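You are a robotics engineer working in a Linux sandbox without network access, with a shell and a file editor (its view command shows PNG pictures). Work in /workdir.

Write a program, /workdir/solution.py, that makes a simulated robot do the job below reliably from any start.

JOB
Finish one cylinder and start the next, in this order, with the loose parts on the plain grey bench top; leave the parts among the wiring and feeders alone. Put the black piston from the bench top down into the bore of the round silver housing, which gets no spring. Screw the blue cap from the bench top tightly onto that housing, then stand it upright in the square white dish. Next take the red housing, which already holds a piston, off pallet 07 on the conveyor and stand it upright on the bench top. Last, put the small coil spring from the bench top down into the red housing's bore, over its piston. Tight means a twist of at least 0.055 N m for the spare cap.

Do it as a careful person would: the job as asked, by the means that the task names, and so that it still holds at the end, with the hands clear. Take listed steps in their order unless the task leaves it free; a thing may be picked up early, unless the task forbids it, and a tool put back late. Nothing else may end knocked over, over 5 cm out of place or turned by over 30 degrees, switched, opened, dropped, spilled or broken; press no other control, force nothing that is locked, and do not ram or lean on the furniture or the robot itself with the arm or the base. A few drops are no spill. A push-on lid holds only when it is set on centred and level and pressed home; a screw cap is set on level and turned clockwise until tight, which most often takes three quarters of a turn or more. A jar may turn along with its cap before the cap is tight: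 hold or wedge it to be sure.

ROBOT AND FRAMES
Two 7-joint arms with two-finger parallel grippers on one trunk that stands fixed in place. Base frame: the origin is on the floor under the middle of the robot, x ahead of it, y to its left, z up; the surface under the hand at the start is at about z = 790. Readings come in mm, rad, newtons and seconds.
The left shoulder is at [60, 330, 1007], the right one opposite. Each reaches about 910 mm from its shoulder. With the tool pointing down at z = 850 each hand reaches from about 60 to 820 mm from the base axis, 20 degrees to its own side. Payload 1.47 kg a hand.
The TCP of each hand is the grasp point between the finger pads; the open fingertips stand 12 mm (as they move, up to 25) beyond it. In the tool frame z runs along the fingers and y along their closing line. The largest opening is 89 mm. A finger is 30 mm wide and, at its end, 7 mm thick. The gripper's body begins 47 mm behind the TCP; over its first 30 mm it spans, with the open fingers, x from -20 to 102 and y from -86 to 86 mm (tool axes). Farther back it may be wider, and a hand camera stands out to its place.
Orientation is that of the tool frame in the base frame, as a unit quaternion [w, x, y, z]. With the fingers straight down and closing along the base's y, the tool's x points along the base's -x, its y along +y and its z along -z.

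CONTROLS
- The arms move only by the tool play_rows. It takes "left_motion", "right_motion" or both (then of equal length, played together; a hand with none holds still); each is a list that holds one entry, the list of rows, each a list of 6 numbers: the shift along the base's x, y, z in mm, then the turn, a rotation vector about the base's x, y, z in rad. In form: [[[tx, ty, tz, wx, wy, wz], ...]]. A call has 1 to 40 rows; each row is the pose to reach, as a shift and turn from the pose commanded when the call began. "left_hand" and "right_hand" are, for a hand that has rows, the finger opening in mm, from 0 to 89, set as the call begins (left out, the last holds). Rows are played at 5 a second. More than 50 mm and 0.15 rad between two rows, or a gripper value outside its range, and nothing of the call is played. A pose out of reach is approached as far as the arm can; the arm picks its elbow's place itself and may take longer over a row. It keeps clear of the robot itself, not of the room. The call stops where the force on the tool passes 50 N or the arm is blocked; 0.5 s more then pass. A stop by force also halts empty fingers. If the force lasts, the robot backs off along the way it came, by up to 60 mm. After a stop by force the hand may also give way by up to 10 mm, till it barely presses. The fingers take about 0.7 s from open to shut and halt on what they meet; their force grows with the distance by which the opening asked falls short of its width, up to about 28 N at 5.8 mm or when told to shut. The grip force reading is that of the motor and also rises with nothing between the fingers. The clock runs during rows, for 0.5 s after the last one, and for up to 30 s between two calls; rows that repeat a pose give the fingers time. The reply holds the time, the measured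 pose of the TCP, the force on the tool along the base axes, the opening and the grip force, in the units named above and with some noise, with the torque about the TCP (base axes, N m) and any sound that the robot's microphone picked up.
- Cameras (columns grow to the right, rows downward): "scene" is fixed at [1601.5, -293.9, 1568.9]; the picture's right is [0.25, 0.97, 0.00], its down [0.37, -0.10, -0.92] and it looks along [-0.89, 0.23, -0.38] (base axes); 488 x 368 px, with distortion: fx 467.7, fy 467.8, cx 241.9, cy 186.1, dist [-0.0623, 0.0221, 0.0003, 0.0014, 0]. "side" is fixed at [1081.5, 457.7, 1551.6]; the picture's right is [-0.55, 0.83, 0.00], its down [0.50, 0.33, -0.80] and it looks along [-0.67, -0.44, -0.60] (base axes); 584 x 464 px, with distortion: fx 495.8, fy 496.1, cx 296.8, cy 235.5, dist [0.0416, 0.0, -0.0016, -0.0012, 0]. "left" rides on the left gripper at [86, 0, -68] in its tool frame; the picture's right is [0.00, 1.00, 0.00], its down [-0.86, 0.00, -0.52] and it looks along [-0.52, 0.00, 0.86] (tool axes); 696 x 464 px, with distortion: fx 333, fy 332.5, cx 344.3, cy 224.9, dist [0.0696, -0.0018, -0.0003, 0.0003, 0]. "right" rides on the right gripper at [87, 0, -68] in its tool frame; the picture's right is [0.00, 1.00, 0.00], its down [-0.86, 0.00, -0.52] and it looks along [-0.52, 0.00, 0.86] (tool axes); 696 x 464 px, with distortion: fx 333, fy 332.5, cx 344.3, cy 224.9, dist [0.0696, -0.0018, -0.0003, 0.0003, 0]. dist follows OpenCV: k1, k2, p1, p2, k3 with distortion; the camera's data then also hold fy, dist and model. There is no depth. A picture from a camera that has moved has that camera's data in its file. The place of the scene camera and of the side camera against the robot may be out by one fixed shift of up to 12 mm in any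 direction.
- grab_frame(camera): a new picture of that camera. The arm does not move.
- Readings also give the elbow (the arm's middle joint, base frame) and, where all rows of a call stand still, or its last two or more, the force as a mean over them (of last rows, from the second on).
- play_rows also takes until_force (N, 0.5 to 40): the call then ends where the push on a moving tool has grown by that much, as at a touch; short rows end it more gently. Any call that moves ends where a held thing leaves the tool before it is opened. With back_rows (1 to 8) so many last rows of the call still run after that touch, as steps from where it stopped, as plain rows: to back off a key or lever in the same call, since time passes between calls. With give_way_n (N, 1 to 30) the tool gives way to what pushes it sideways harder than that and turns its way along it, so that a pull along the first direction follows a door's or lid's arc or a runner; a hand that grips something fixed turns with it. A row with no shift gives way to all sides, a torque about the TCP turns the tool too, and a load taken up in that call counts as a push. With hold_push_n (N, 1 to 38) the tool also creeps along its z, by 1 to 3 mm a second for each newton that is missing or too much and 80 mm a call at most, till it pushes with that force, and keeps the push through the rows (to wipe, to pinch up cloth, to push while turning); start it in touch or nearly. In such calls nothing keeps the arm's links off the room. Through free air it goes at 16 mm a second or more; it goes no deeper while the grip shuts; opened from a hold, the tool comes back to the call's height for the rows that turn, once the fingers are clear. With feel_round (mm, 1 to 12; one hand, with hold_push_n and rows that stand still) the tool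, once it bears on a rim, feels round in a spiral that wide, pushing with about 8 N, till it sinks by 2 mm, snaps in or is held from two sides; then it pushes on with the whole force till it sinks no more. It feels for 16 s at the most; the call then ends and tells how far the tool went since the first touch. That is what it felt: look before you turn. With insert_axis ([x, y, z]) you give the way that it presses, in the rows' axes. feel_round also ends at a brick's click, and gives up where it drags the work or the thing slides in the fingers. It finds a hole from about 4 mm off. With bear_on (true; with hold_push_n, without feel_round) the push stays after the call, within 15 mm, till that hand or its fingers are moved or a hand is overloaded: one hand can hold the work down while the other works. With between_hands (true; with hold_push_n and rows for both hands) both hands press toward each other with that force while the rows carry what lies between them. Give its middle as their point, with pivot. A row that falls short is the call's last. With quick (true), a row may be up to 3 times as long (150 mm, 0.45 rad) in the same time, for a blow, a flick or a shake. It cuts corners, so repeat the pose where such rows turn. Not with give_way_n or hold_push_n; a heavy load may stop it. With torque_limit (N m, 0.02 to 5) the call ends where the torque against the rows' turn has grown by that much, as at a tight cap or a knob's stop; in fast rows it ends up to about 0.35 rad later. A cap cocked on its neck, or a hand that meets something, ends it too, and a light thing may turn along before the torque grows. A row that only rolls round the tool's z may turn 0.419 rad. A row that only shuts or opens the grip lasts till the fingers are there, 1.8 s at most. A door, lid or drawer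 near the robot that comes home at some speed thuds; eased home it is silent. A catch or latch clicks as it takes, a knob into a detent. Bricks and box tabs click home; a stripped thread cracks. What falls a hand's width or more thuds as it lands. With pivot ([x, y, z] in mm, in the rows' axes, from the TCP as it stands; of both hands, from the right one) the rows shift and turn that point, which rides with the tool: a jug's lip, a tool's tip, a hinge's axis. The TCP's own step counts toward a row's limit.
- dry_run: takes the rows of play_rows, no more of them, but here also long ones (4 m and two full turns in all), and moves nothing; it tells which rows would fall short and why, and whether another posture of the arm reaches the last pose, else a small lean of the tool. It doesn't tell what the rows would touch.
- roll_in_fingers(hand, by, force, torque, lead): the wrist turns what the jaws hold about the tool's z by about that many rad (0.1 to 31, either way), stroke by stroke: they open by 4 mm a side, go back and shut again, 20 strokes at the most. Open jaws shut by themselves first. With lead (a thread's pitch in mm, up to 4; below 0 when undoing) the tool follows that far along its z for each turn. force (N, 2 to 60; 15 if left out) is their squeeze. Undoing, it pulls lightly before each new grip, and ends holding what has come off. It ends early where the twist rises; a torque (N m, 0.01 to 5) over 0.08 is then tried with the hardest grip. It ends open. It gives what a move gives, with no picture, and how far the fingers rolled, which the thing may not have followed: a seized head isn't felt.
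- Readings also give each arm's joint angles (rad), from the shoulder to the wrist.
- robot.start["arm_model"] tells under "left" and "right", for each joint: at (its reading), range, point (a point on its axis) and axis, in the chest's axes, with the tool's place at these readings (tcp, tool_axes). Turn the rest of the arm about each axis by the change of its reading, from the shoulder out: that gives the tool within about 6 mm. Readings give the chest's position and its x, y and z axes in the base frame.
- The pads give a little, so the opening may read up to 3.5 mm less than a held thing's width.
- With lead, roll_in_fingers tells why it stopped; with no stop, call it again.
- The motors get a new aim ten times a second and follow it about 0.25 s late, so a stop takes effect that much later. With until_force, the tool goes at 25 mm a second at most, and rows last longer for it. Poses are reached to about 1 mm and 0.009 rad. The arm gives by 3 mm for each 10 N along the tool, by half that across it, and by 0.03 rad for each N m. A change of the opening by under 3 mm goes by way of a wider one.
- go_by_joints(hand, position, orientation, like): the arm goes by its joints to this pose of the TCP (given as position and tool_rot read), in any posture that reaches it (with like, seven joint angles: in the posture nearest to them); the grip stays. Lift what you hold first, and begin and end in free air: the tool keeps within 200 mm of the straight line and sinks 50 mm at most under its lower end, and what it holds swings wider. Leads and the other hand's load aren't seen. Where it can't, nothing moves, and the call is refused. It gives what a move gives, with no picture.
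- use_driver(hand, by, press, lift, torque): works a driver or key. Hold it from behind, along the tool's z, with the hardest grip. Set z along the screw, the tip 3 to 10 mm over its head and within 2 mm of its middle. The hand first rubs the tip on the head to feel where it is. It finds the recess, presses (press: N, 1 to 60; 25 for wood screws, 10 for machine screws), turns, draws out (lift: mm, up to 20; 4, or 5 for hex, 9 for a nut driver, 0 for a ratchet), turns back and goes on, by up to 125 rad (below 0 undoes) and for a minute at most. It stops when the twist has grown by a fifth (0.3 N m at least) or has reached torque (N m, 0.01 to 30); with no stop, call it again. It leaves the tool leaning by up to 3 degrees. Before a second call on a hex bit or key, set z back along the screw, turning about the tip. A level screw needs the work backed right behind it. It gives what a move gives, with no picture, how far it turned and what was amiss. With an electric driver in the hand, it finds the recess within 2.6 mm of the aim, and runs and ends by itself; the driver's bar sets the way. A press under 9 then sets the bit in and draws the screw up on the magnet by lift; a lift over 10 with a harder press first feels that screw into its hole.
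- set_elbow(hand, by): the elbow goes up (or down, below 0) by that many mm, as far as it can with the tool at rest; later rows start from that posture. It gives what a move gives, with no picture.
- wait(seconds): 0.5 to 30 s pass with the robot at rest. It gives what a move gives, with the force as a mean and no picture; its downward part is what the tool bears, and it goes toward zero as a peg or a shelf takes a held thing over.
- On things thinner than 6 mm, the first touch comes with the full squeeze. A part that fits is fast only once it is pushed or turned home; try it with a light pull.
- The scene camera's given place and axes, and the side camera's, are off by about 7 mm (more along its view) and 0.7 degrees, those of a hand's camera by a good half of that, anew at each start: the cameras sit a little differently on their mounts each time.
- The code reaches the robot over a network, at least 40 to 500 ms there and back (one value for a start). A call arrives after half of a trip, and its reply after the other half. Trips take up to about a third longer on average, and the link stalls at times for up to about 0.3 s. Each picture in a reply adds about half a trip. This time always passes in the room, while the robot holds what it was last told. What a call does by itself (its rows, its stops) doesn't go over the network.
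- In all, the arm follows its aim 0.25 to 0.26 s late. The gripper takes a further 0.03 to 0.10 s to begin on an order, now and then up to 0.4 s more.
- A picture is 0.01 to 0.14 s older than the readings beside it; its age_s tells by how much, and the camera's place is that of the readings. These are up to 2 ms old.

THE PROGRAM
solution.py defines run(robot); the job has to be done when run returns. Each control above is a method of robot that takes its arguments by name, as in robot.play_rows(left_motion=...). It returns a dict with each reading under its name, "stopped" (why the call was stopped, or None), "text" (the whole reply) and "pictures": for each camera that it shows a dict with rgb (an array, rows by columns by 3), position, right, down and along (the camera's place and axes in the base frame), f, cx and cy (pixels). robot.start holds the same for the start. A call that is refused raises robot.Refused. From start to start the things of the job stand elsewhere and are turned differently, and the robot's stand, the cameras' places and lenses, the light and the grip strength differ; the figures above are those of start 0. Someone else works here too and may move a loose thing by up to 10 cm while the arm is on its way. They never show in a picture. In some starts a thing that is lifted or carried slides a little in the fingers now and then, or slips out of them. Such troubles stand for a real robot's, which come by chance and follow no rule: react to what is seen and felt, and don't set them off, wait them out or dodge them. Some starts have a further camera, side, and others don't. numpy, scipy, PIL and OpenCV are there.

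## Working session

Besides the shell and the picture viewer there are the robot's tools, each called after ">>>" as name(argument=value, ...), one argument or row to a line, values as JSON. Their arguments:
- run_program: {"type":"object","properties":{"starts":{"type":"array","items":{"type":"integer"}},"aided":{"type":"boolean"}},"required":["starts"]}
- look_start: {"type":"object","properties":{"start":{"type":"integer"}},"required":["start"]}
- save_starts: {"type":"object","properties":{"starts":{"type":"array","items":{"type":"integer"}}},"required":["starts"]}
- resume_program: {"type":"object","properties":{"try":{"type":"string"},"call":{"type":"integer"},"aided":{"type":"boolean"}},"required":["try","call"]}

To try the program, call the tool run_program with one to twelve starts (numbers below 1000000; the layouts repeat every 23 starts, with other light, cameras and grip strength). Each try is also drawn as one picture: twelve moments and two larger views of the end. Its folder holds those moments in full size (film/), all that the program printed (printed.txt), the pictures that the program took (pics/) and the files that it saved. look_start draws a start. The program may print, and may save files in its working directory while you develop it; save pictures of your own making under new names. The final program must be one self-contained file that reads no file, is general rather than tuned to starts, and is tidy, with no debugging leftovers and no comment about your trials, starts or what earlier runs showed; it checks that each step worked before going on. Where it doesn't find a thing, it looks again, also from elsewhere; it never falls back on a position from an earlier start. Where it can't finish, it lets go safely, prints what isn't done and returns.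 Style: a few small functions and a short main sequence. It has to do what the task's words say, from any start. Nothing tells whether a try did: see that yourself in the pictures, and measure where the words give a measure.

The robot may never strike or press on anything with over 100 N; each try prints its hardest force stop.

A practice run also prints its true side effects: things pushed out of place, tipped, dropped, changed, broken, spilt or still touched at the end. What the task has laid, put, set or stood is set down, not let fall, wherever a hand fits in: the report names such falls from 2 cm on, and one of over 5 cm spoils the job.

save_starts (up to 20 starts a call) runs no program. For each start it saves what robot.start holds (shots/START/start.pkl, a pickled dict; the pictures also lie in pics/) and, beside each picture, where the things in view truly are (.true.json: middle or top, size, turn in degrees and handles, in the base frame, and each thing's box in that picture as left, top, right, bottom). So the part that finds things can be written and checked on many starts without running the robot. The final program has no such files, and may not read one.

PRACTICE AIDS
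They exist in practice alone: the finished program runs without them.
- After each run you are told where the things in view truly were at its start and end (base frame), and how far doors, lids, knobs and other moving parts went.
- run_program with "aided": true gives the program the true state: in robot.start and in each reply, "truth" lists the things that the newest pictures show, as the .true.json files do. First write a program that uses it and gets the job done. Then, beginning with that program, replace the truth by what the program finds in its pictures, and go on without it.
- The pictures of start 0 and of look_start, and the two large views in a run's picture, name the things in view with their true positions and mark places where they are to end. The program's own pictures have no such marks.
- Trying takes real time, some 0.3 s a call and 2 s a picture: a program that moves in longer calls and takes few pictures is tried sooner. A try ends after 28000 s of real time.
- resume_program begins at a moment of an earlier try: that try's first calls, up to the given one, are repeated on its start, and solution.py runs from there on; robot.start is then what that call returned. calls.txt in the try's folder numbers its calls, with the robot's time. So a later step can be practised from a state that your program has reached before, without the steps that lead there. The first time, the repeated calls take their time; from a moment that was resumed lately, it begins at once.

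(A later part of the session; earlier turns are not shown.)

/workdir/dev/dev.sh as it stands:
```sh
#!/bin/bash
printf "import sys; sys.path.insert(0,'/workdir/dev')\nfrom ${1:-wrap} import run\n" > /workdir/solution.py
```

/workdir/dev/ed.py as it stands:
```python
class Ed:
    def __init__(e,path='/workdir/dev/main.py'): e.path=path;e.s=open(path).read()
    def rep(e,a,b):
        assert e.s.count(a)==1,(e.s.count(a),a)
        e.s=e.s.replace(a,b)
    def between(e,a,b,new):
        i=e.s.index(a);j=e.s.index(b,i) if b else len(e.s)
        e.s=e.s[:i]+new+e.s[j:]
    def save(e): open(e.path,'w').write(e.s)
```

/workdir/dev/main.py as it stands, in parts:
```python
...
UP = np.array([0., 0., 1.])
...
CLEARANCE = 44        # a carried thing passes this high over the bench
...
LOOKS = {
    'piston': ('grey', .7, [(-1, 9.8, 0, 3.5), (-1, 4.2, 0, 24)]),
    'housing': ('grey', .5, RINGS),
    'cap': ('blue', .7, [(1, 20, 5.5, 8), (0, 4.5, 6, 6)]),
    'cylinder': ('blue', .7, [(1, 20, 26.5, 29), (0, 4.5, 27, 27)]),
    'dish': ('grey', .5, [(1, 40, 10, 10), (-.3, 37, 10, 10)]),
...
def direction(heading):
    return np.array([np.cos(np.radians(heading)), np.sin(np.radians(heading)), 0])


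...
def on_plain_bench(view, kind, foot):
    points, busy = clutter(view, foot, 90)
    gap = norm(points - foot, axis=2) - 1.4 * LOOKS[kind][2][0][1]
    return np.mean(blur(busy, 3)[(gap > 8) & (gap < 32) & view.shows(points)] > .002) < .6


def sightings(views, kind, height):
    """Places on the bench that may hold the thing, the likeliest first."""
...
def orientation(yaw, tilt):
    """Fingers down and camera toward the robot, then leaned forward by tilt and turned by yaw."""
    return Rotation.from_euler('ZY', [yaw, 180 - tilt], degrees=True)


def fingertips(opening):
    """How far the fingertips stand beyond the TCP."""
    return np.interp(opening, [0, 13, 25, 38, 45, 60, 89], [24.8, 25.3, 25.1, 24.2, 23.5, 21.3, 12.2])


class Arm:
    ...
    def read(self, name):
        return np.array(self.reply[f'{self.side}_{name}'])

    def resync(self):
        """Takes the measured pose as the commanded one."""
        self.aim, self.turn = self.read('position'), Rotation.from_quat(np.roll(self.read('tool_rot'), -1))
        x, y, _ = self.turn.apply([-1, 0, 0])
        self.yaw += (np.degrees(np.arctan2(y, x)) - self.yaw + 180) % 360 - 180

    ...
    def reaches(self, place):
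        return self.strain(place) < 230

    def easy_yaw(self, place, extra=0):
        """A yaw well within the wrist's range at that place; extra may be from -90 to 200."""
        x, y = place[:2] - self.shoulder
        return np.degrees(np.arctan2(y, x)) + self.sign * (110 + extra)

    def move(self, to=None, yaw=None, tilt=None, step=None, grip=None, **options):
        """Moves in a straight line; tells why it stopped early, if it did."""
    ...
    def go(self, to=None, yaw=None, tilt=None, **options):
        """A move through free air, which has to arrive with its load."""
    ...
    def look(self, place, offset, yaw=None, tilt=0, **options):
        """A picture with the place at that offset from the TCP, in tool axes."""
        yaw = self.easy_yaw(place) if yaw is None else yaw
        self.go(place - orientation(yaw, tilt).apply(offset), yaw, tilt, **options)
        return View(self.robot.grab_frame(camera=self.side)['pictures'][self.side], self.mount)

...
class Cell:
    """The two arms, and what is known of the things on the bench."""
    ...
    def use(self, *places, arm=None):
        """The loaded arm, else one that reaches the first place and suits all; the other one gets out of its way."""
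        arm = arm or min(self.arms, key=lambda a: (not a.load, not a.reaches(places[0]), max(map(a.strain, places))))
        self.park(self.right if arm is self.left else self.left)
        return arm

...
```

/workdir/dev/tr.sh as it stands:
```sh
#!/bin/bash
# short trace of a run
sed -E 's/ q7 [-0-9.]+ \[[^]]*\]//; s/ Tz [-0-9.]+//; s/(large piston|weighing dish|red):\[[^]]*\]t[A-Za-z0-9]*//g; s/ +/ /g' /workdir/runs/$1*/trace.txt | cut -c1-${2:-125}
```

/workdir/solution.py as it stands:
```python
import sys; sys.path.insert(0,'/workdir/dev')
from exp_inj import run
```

```bash
cd /workdir && dev/tr.sh 043_start0 150 | awk '/piston slipped/{f++} f>=1' | grep -E "PIC.*:|>>> (screw|insert|fallen [a-z]* 0.[7-9]|identify [a-z]* 0.[7-9])|_hand': 0.0" | awk '/cylinder/{exit} {print}' | cut -c1-110 | head -90
```

```text
>>> insert_piston: the piston slipped out of the fingers
149 290.1 r [302. 236.1 825.7] F [-0.7 0. -0.9] g 40.1 {'right_hand': 0.0} 
>>> insert_piston: the piston cannot be found
160 PIC 52 left housing:[459 62 802]t0
>>> identify housing 0.76 [458.94 61.96 0. ] None
>>> fallen piston 0.84 True [395.79 194.68 790.02] 330
>>> identify piston 0.84 [395.79 194.68 0. ] 330
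181 363.7 l [404.7 188.6 818.4] F [ 0.4 -0.1 -0.4] g 8.5 {'left_hand': 0.0} 
>>> insert_piston: the piston had fallen over
>>> identify housing 0.77 [458.83 62.2 0. ] None
>>> identify piston 0.94 [482.12 -17.87 0. ] None
>>> identify piston 0.95 [482.17 -18.12 0. ] None
203 403.6 l [481.8 -19.2 830.8] F [0.3 0.2 0.6] g 8.6 {'left_hand': 0.0} 
>>> identify housing 0.76 [458.97 62.22 0. ] None
209 413.3 l [444.4 63.3 873.1] F [-0.2 -0.7 -0.2] g 0.0 {'left_hand': 0.0} 
>>> insert_piston: the piston slipped out of the fingers
285 554.1 l [458.4 61.8 826.7] F [ 0.9 -0.6 -0.8] g 39.8 {'left_hand': 0.0} 
>>> insert_piston: the piston cannot be found
296 PIC 93 right housing:[482 -35 802]t0
>>> identify housing 0.76 [483.16 -34.92 0. ] None
>>> fallen piston 0.84 True [457.33 47.01 790.02] 140
>>> identify piston 0.84 [457.33 47.01 0. ] 140
317 628.0 r [449.5 54.6 818.3] F [-0.3 0.2 0.6] g 8.3 {'right_hand': 0.0} 
>>> insert_piston: the piston had fallen over
>>> identify housing 0.76 [482.96 -34.95 0. ] None
>>> identify piston 0.95 [389.13 24.61 0. ] None
>>> identify piston 0.96 [389.1 24.65 0. ] None
339 667.2 r [388.4 24.4 831.4] F [-0.2 0.2 1.5] g 8.7 {'right_hand': 0.0} 
>>> identify housing 0.77 [483.05 -34.92 0. ] None
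>>> identify housing 0.76 [483.35 -34.53 0. ] None
>>> identify cap 0.98 [350.92 -19.45 0. ] None
362 707.7 r [350.5 -20.2 819.3] F [-0.2 0.3 -0.4] g 39.8 {'right_hand': 0.0} 
365 PIC 105 right spare cap:[497 -88 839]t0
>>> identify housing 0.75 [483.29 -34.55 0. ] None
368 718.0 r [511. -47.5 863.1] F [0. 1. 0.3] g 0.1 {'right_hand': 0.0} 
>>> screw_cap_on: the cap slipped out of the fingers
372 PIC 106 right spare cap:[507 -46 808]t62
>>> identify housing 0.7 [483.27 -34.49 0. ] None
437 900.8 r [483.1 -34.4 826.6] F [-0.2 0.6 -0.6] g 40.0 {'right_hand': 0.0} 
>>> screw_cap_on: the cap cannot be found
447 PIC 130 right housing:[380 17 802]t0 spare cap:[493 -44 794]t0
>>> fallen cap 0.89 False [493.69 -44.29 790.02] 0
>>> identify cap 0.98 [493.51 -43.76 0. ] None
499 1046.8 r [493.1 -43.2 818.9] F [0. 1.5 0.1] g 39.4 {'right_hand': 0.0} 
502 PIC 149 right spare cap:[406 -32 839]t0
>>> identify housing 0.74 [380.9 17.08 0. ] None
505 1056.6 r [378.7 29.6 863. ] F [ 0.7 -0.6 0.4] g 0.0 {'right_hand': 0.0} 
>>> screw_cap_on: the cap slipped out of the fingers
510 PIC 150 left coil spring:[393 119 798]t0 spare cap:[364 92 794]t180
>>> fallen cap 0.95 True [364.94 92.98 790.02] 0
>>> identify cap 0.95 [364.94 92.98 0. ] 0
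524 1106.3 r [365.2 92.9 818.5] F [0.3 0.3 0. ] g 39.6 {'right_hand': 0.0} 
>>> screw_cap_on: the cap slipped out of the fingers
529 PIC 154 right spare cap:[355 84 794]t180
>>> fallen cap 0.97 True [355.96 85.02 790.02] 0
>>> identify cap 0.97 [355.96 85.02 0. ] 0
539 1134.5 r [355.7 84.8 819.3] F [-0.5 -0.2 3. ] g 39.4 {'right_hand': 0.0} 
>>> screw_cap_on: the cap slipped out of the fingers
>>> fallen cap 0.97 True [358.1 83.53 790.02] 0
>>> identify cap 0.97 [358.1 83.53 0. ] 0
>>> fallen cap 0.96 True [358.27 83.77 790.02] 0
>>> identify cap 0.96 [358.27 83.77 0. ] 0
556 1165.5 r [358.6 83.2 819.6] F [-0.5 0.6 -0.6] g 39.2 {'right_hand': 0.0} 
>>> screw_cap_on: the cap slipped out of the fingers
564 PIC 159 left spare cap:[391 57 794]t180
>>> fallen cap 0.97 True [392.18 57.77 790.02] 0
>>> identify cap 0.97 [392.18 57.77 0. ] 0
583 1230.5 r [391.8 57.5 818.9] F [ 0.9 -0.7 -0.3] g 39.6 {'right_hand': 0.0} 
>>> screw_cap_on: the cap had fallen over
593 PIC 164 right spare cap:[456 -88 794]t0
>>> fallen cap 0.76 False [456.47 -87.27 790.02] 0
>>> fallen cap 0.88 False [456.61 -87.97 790.02] 0
>>> identify cap 0.98 [456.51 -87.4 0. ] None
603 1273.2 r [456.3 -87.8 818.1] F [ 0. 0. -0.3] g 39.7 {'right_hand': 0.0} hardest press of base, trunk or ar
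>>> screw_cap_on: the cap slipped out of the fingers
609 PIC 167 right spare cap:[447 -71 794]t0
>>> fallen cap 0.88 False [447.96 -71.5 790.02] 0
>>> identify cap 0.97 [447.81 -71.09 0. ] None
>>> fallen cap 0.89 False [448.05 -71.62 790.02] 0
>>> identify cap 0.98 [447.81 -71.05 0. ] None
624 1312.5 r [448.6 -71.2 817.8] F [ 0. -0.3 -0.1] g 39.8 {'right_hand': 0.0} hardest press of base, trunk or 
627 PIC 171 right spare cap:[407 -31 839]t1
>>> identify housing 0.74 [381.63 16.42 0. ] None
639 PIC 172 right housing:[384 16 802]t0 spare cap:[384 16 815]t0
```

```bash
cd /workdir && for f in runs/04[0-3]*/trace.txt; do echo $f $(grep -c "hardest press" $f); done; grep -B5 -A2 -m1 "hardest press" runs/043_start0/trace.txt | cut -c1-330; grep -l "hardest press" runs/0[23]*/trace.txt; grep -h -o "hardest press.*" runs/043*/trace.txt | sort | uniq -c
```

```text
runs/040_start1/trace.txt 0
runs/041_start4/trace.txt 0
runs/042_start8/trace.txt 0
runs/043_start0/trace.txt 262
runs/043_start1/trace.txt 0
runs/043_start4/trace.txt 0
runs/043_start9/trace.txt 0
584 1232.0 r [394.9  55.9 863.1] F [-0.3  0.   0.4] Tz 0.01 g 39.6 q7 -0.201 [ 0.3  0.7  0.9  1.6 -0.7  1.6]   
585 1234.8 r [464.3 -48.8 863.6] F [ 0.2 -0.2 -0.5] Tz 0.0 g 39.6 q7 -0.323 [-0.   0.6  0.9  1.7 -0.7  1.5]   
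586 1238.5 r [462.6 -48.1 863.5] F [ 0.1 -0.2  0. ] Tz 0.01 g 39.6 q7 -1.26 [-1.2  1.6  1.2  2.5 -0.6  0.2]   
587 1240.0 r [459.2 -83.7 856.1] F [-0.5 -0.3  0.8] Tz -0.01 g 39.6 q7 -1.314 [-1.3  1.6  1.2  2.5 -0.6  0.3]   
588 1241.5 r [458.6 -84.7 831.8] F [0.  0.7 0.4] Tz -0.03 g 39.6 q7 -1.361 [-1.3  1.6  1.2  2.5 -0.6  0.3]   
589 1244.1 r [459.9 -83.2 831.1] F [-0.2  0.2  0.8] Tz -0.07 g 39.6 q7 -1.379 [-1.3  1.7  1.2  2.5 -0.6  0.3] {'until_force': 3} stopped in row 9 (right hand): the arm was blocked (forearm on something outside); the commanded pose is now the measured one hardest press of base, trunk or arm so far: 58 N stops so far: 1 stopped in
590 1245.2 r [459.7 -83.4 830.7] F [1.  0.2 0.3] Tz -0.01 g 52.2 q7 -1.396 [-1.3  1.7  1.2  2.4 -0.6  0.4] {'right_hand': 51.6}  hardest press of base, trunk or arm so far: 58 N stops so far: 1
591 1246.7 r [461.  -84.  873.8] F [-0.3  0.6 -0.8] Tz 0.0 g 52.2 q7 -1.318 [-1.3  1.6  1.3  2.5 -0.6  0.4]   hardest press of base, trunk or arm so far: 58 N stops so far: 1
    255 hardest press of base, trunk or arm so far: 58 N stops so far: 1
      1 hardest press of base, trunk or arm so far: 58 N stops so far: 1 stopped in row 10 (right hand): the force on the tool changed by as much as was asked; the comm
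      1 hardest press of base, trunk or arm so far: 58 N stops so far: 1 stopped in row 11 (right hand): the force on the tool changed by as much as was asked; the comm
      1 hardest press of base, trunk or arm so far: 58 N stops so far: 1 stopped in row 2 (right hand): the force on the tool changed by as much as was asked; the comma
      1 hardest press of base, trunk or arm so far: 58 N stops so far: 1 stopped in row 5 (right hand): the force on the tool changed by as much as was asked; the comma
      2 hardest press of base, trunk or arm so far: 58 N stops so far: 1 stopped in row 6 (right hand): the held thing left the tool; the commanded pose is now the meas
      1 hardest press of base, trunk or arm so far: 58 N stops so far: 1 stopped in row 9 (right hand): the arm was blocked (forearm on something outside); the commande
```

```bash
cd /workdir/dev && cat > e12.py <<'E'
from ed import Ed
e=Ed()
e.between("def orientation(yaw, tilt):","def fingertips(",'''def orientation(yaw, tilt, roll=0):
    """Fingers down and camera toward the robot, then leaned forward by tilt and turned by yaw."""
    return Rotation.from_euler('ZYX', [yaw, -tilt, roll], degrees=True) * Rotation.from_euler('Y', np.pi)


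''')
e.rep('''        x, y, _ = self.turn.apply([-1, 0, 0])
        self.yaw += (np.degrees(np.arctan2(y, x)) - self.yaw + 180) % 360 - 180
''','''        yaw, pitch, roll = (self.turn * orientation(0, 0)).as_euler('ZYX', degrees=True)
        self.yaw, self.lean = self.yaw + (yaw - self.yaw + 180) % 360 - 180, (-pitch, roll)
''')
e.rep('''        start = np.r_[self.aim, self.yaw, self.tilt]
        goal = np.r_[self.aim if to is None else to, self.yaw if yaw is None else yaw, self.tilt if tilt is None else tilt]
''','''        self.tilt = self.tilt if tilt is None else tilt
        start = np.r_[self.aim, self.yaw, self.lean]
        goal = np.r_[self.aim if to is None else to, self.yaw if yaw is None else yaw, self.tilt, 0]
''')
e.rep('''            self.aim, (self.yaw, self.tilt) = poses[-1, :3], poses[-1, 3:]
            self.turn = orientation(self.yaw, self.tilt)
''','''            self.aim, self.yaw, self.lean = poses[-1, :3], poses[-1, 3], poses[-1, 4:]
            self.turn = orientation(self.yaw, *self.lean)
''')
e.rep('''def sightings(views, kind, height):
    """Places on the bench that may hold the thing, the likeliest first."""''','''def sightings(views, kind, height, lost_at):
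    """Places that may hold the thing, the likeliest first: on the plain bench, or near where a coloured one was lost."""''')
e.rep('''                if score > .58 * LOOKS[kind][1] and on_plain_bench(view, kind, foot):
''','''                is_near = lost_at is not None and LOOKS[kind][0] != 'grey' and norm(foot - lost_at) < 120
                if score > .58 * LOOKS[kind][1] and (is_near or on_plain_bench(view, kind, foot)):
''')
e.rep("[sightings(views, kind, self.bench)]","[sightings(views, kind, self.bench, self.places.get(kind))]")
e.rep('''        if arm.load and arm.foot()[2] < self.bench + CLEARANCE + 5:
            self.places[arm.load] = arm.foot()''','''        if arm.load and arm.foot()[2] < self.bench + 100:
            self.places[arm.load] = np.r_[arm.foot()[:2], self.bench]''')
e.rep('''                    height = CLEARANCE + arm.hang[2] if arm.load else 85
                    if arm.reaches(guess):
                        view = arm.look(guess, (30, 0, height + 40) if kind == 'dish' else (55, 0, height))
''','''                    if arm.reaches(guess):
                        view = arm.look_closely(guess, kind)
''')
e.rep('''    def foot(self):
''','''    def look_closely(self, place, kind):
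        """A picture from close by, with the load low and beside the thing."""
        height = CLEARANCE + self.hang[2] if self.load else 85
        side = np.sign(direction(self.easy_yaw(place) + 90) @ (place - self.aim))
        return self.look(place, (30, 80 * side, height) if kind == 'dish' else (55, 0, height))

    def foot(self):
''')
e.rep("arm.go([*tcp[:2], arm.aim[2]], yaw, tilt, grip=width + 16)","arm.go([*tcp[:2], min(arm.aim[2], tcp[2] + 65)], yaw, tilt, grip=width + 16)")
e.rep("10, 6.8, 24, -76","13, 6.3, 24, -75")
e.save()
E
python e12.py; python -c "
import main,numpy as np
from scipy.spatial.transform import Rotation as R
print((main.orientation(30,20)*R.from_euler('ZY',[30,160],degrees=True).inv()).magnitude(),(main.orientation(30,20,5)*main.orientation(0,0)).as_euler('ZYX',degrees=True))"
cat > exp.py <<'E'
import numpy as np,main,wrap
from main import UP,Rotation
def fk(robot,a):
    M=robot.start['arm_model'][a.side];J=M['joints'] if 'joints' in M else M
    q=a.read('joint angles');R=Rotation.identity();t=np.zeros(3);P=[]
    for j,x in zip(J,q):
        p=np.array(j['point'],float);P.append(R.apply(p)+t)
        r=Rotation.from_rotvec(np.array(j['axis'])*(x-j['at']));t=R.apply(p-r.apply(p))+t;R=R*r
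    return np.array(P)+robot.start['chest position']
def entry(robot):
    c=main.Cell(robot);M=robot.start['arm_model']['left'];main.print('model',{k:str(v)[:150] for k,v in M.items()})
    for a in c.arms:
        c.use(arm=a)
        for spot in ((410,0),(460,-50*-a.sign*-1),(360,60*a.sign)):
            p=np.array([*spot,900.]);o=[]
            for extra in (20,-10,-35,-60):
                a.move(p,a.easy_yaw(p,extra),0);s=a.move(tilt=-75);P=fk(robot,a)[:,2]-a.read('position')[2]
                r=robot.set_elbow(hand=a.side,by=200);a.reply=r;a.resync();Q=fk(robot,a)[:,2]-a.read('position')[2]
                o.append(f'{extra}:{P[3:6].round().astype(int)}>{Q[3:6].round().astype(int)}{"!" if s else ""}');a.move(tilt=0)
            main.print(f'{a.side} {spot} '+' '.join(o))
def run(robot): wrap.run(robot,entry)
E
./dev.sh exp
```

```text
7.505561329662603e-17 [ 30. -20.   5.]
```

>>> run_program(
  starts=[0],
  aided=true,
)

```text
start 0: the program crashed; ended at 10 s after 3 calls; force stops 0; side effects: none; picture: runs/044_start0/film.png
truly, at the start (base frame, mm): large piston middle [317.0, 163.0, 802.0], turned 114.0 degrees; housing silver top [302.0, 235.0, 793.0], turned 154.0 degrees; large-bore housing middle [302.0, 235.0, 802.0], turned 76.0 degrees; weighing dish top [261.0, -31.0, 793.0], turned 107.0 degrees; large-bore housing middle [692.0, 363.0, 973.0], turned -100.0 degrees; assembly bench top top [380.0, -400.0, 790.0], turned -90.0 degrees; coil spring middle [384.0, 103.0, 798.0], turned 62.0 degrees; housing red top [692.0, 363.0, 964.0], turned -90.0 degrees; near limit switch middle [550.0, 398.0, 939.0], slid to -0.0 (shut 0.0, open 4.0)
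truly, at the end (base frame, mm): large piston middle [317.0, 163.0, 802.0], turned 114.0 degrees; housing silver top [302.0, 235.0, 793.0], turned 154.0 degrees; large-bore housing middle [302.0, 235.0, 802.0], turned 76.0 degrees; weighing dish top [261.0, -31.0, 793.0], turned 107.0 degrees; large-bore housing middle [692.0, 363.0, 973.0], turned -100.0 degrees; assembly bench top top [380.0, -400.0, 790.0], turned -90.0 degrees; coil spring middle [384.0, 103.0, 798.0], turned 62.0 degrees; housing red top [692.0, 363.0, 964.0], turned -90.0 degrees; spare cap middle [350.0, -20.0, 794.0], turned -90.0 degrees; small piston middle [364.0, -120.0, 802.0], turned -90.0 degrees; weighing dish middle [261.0, -31.0, 795.0], turned 107.0 degrees; stray cap middle [726.0, -69.0, 794.0], turned -90.0 degrees; near limit switch middle [550.0, 398.0, 939.0], slid to -0.0 (shut 0.0, open 4.0)
truly, parts that move: near limit switch slides from 0 (shut) to 4 (open) mm: -0 at the start, -0 to -0 on the way, -0 at the end
Traceback (most recent call last):
  File "/workdir/dev/exp.py", line 21, in run
    def run(robot): wrap.run(robot,entry)
                    ~~~~~~~~^^^^^^^^^^^^^
  File "/workdir/dev/wrap.py", line 57, in run
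    try: (entry or main.run)(spy)
         ~~~~~~~~~~~~~~~~~~~^^^^^
  File "/workdir/dev/exp.py", line 17, in entry
    a.move(p,a.easy_yaw(p,extra),0);s=a.move(tilt=-75);P=fk(robot,a)[:,2]-a.read('position')[2]
                                                         ~~^^^^^^^^^
  File "/workdir/dev/exp.py", line 7, in fk
    p=np.array(j['point'],float);P.append(R.apply(p)+t)
               ~^^^^^^^^^
TypeError: string indices must be integers, not 'str'
```

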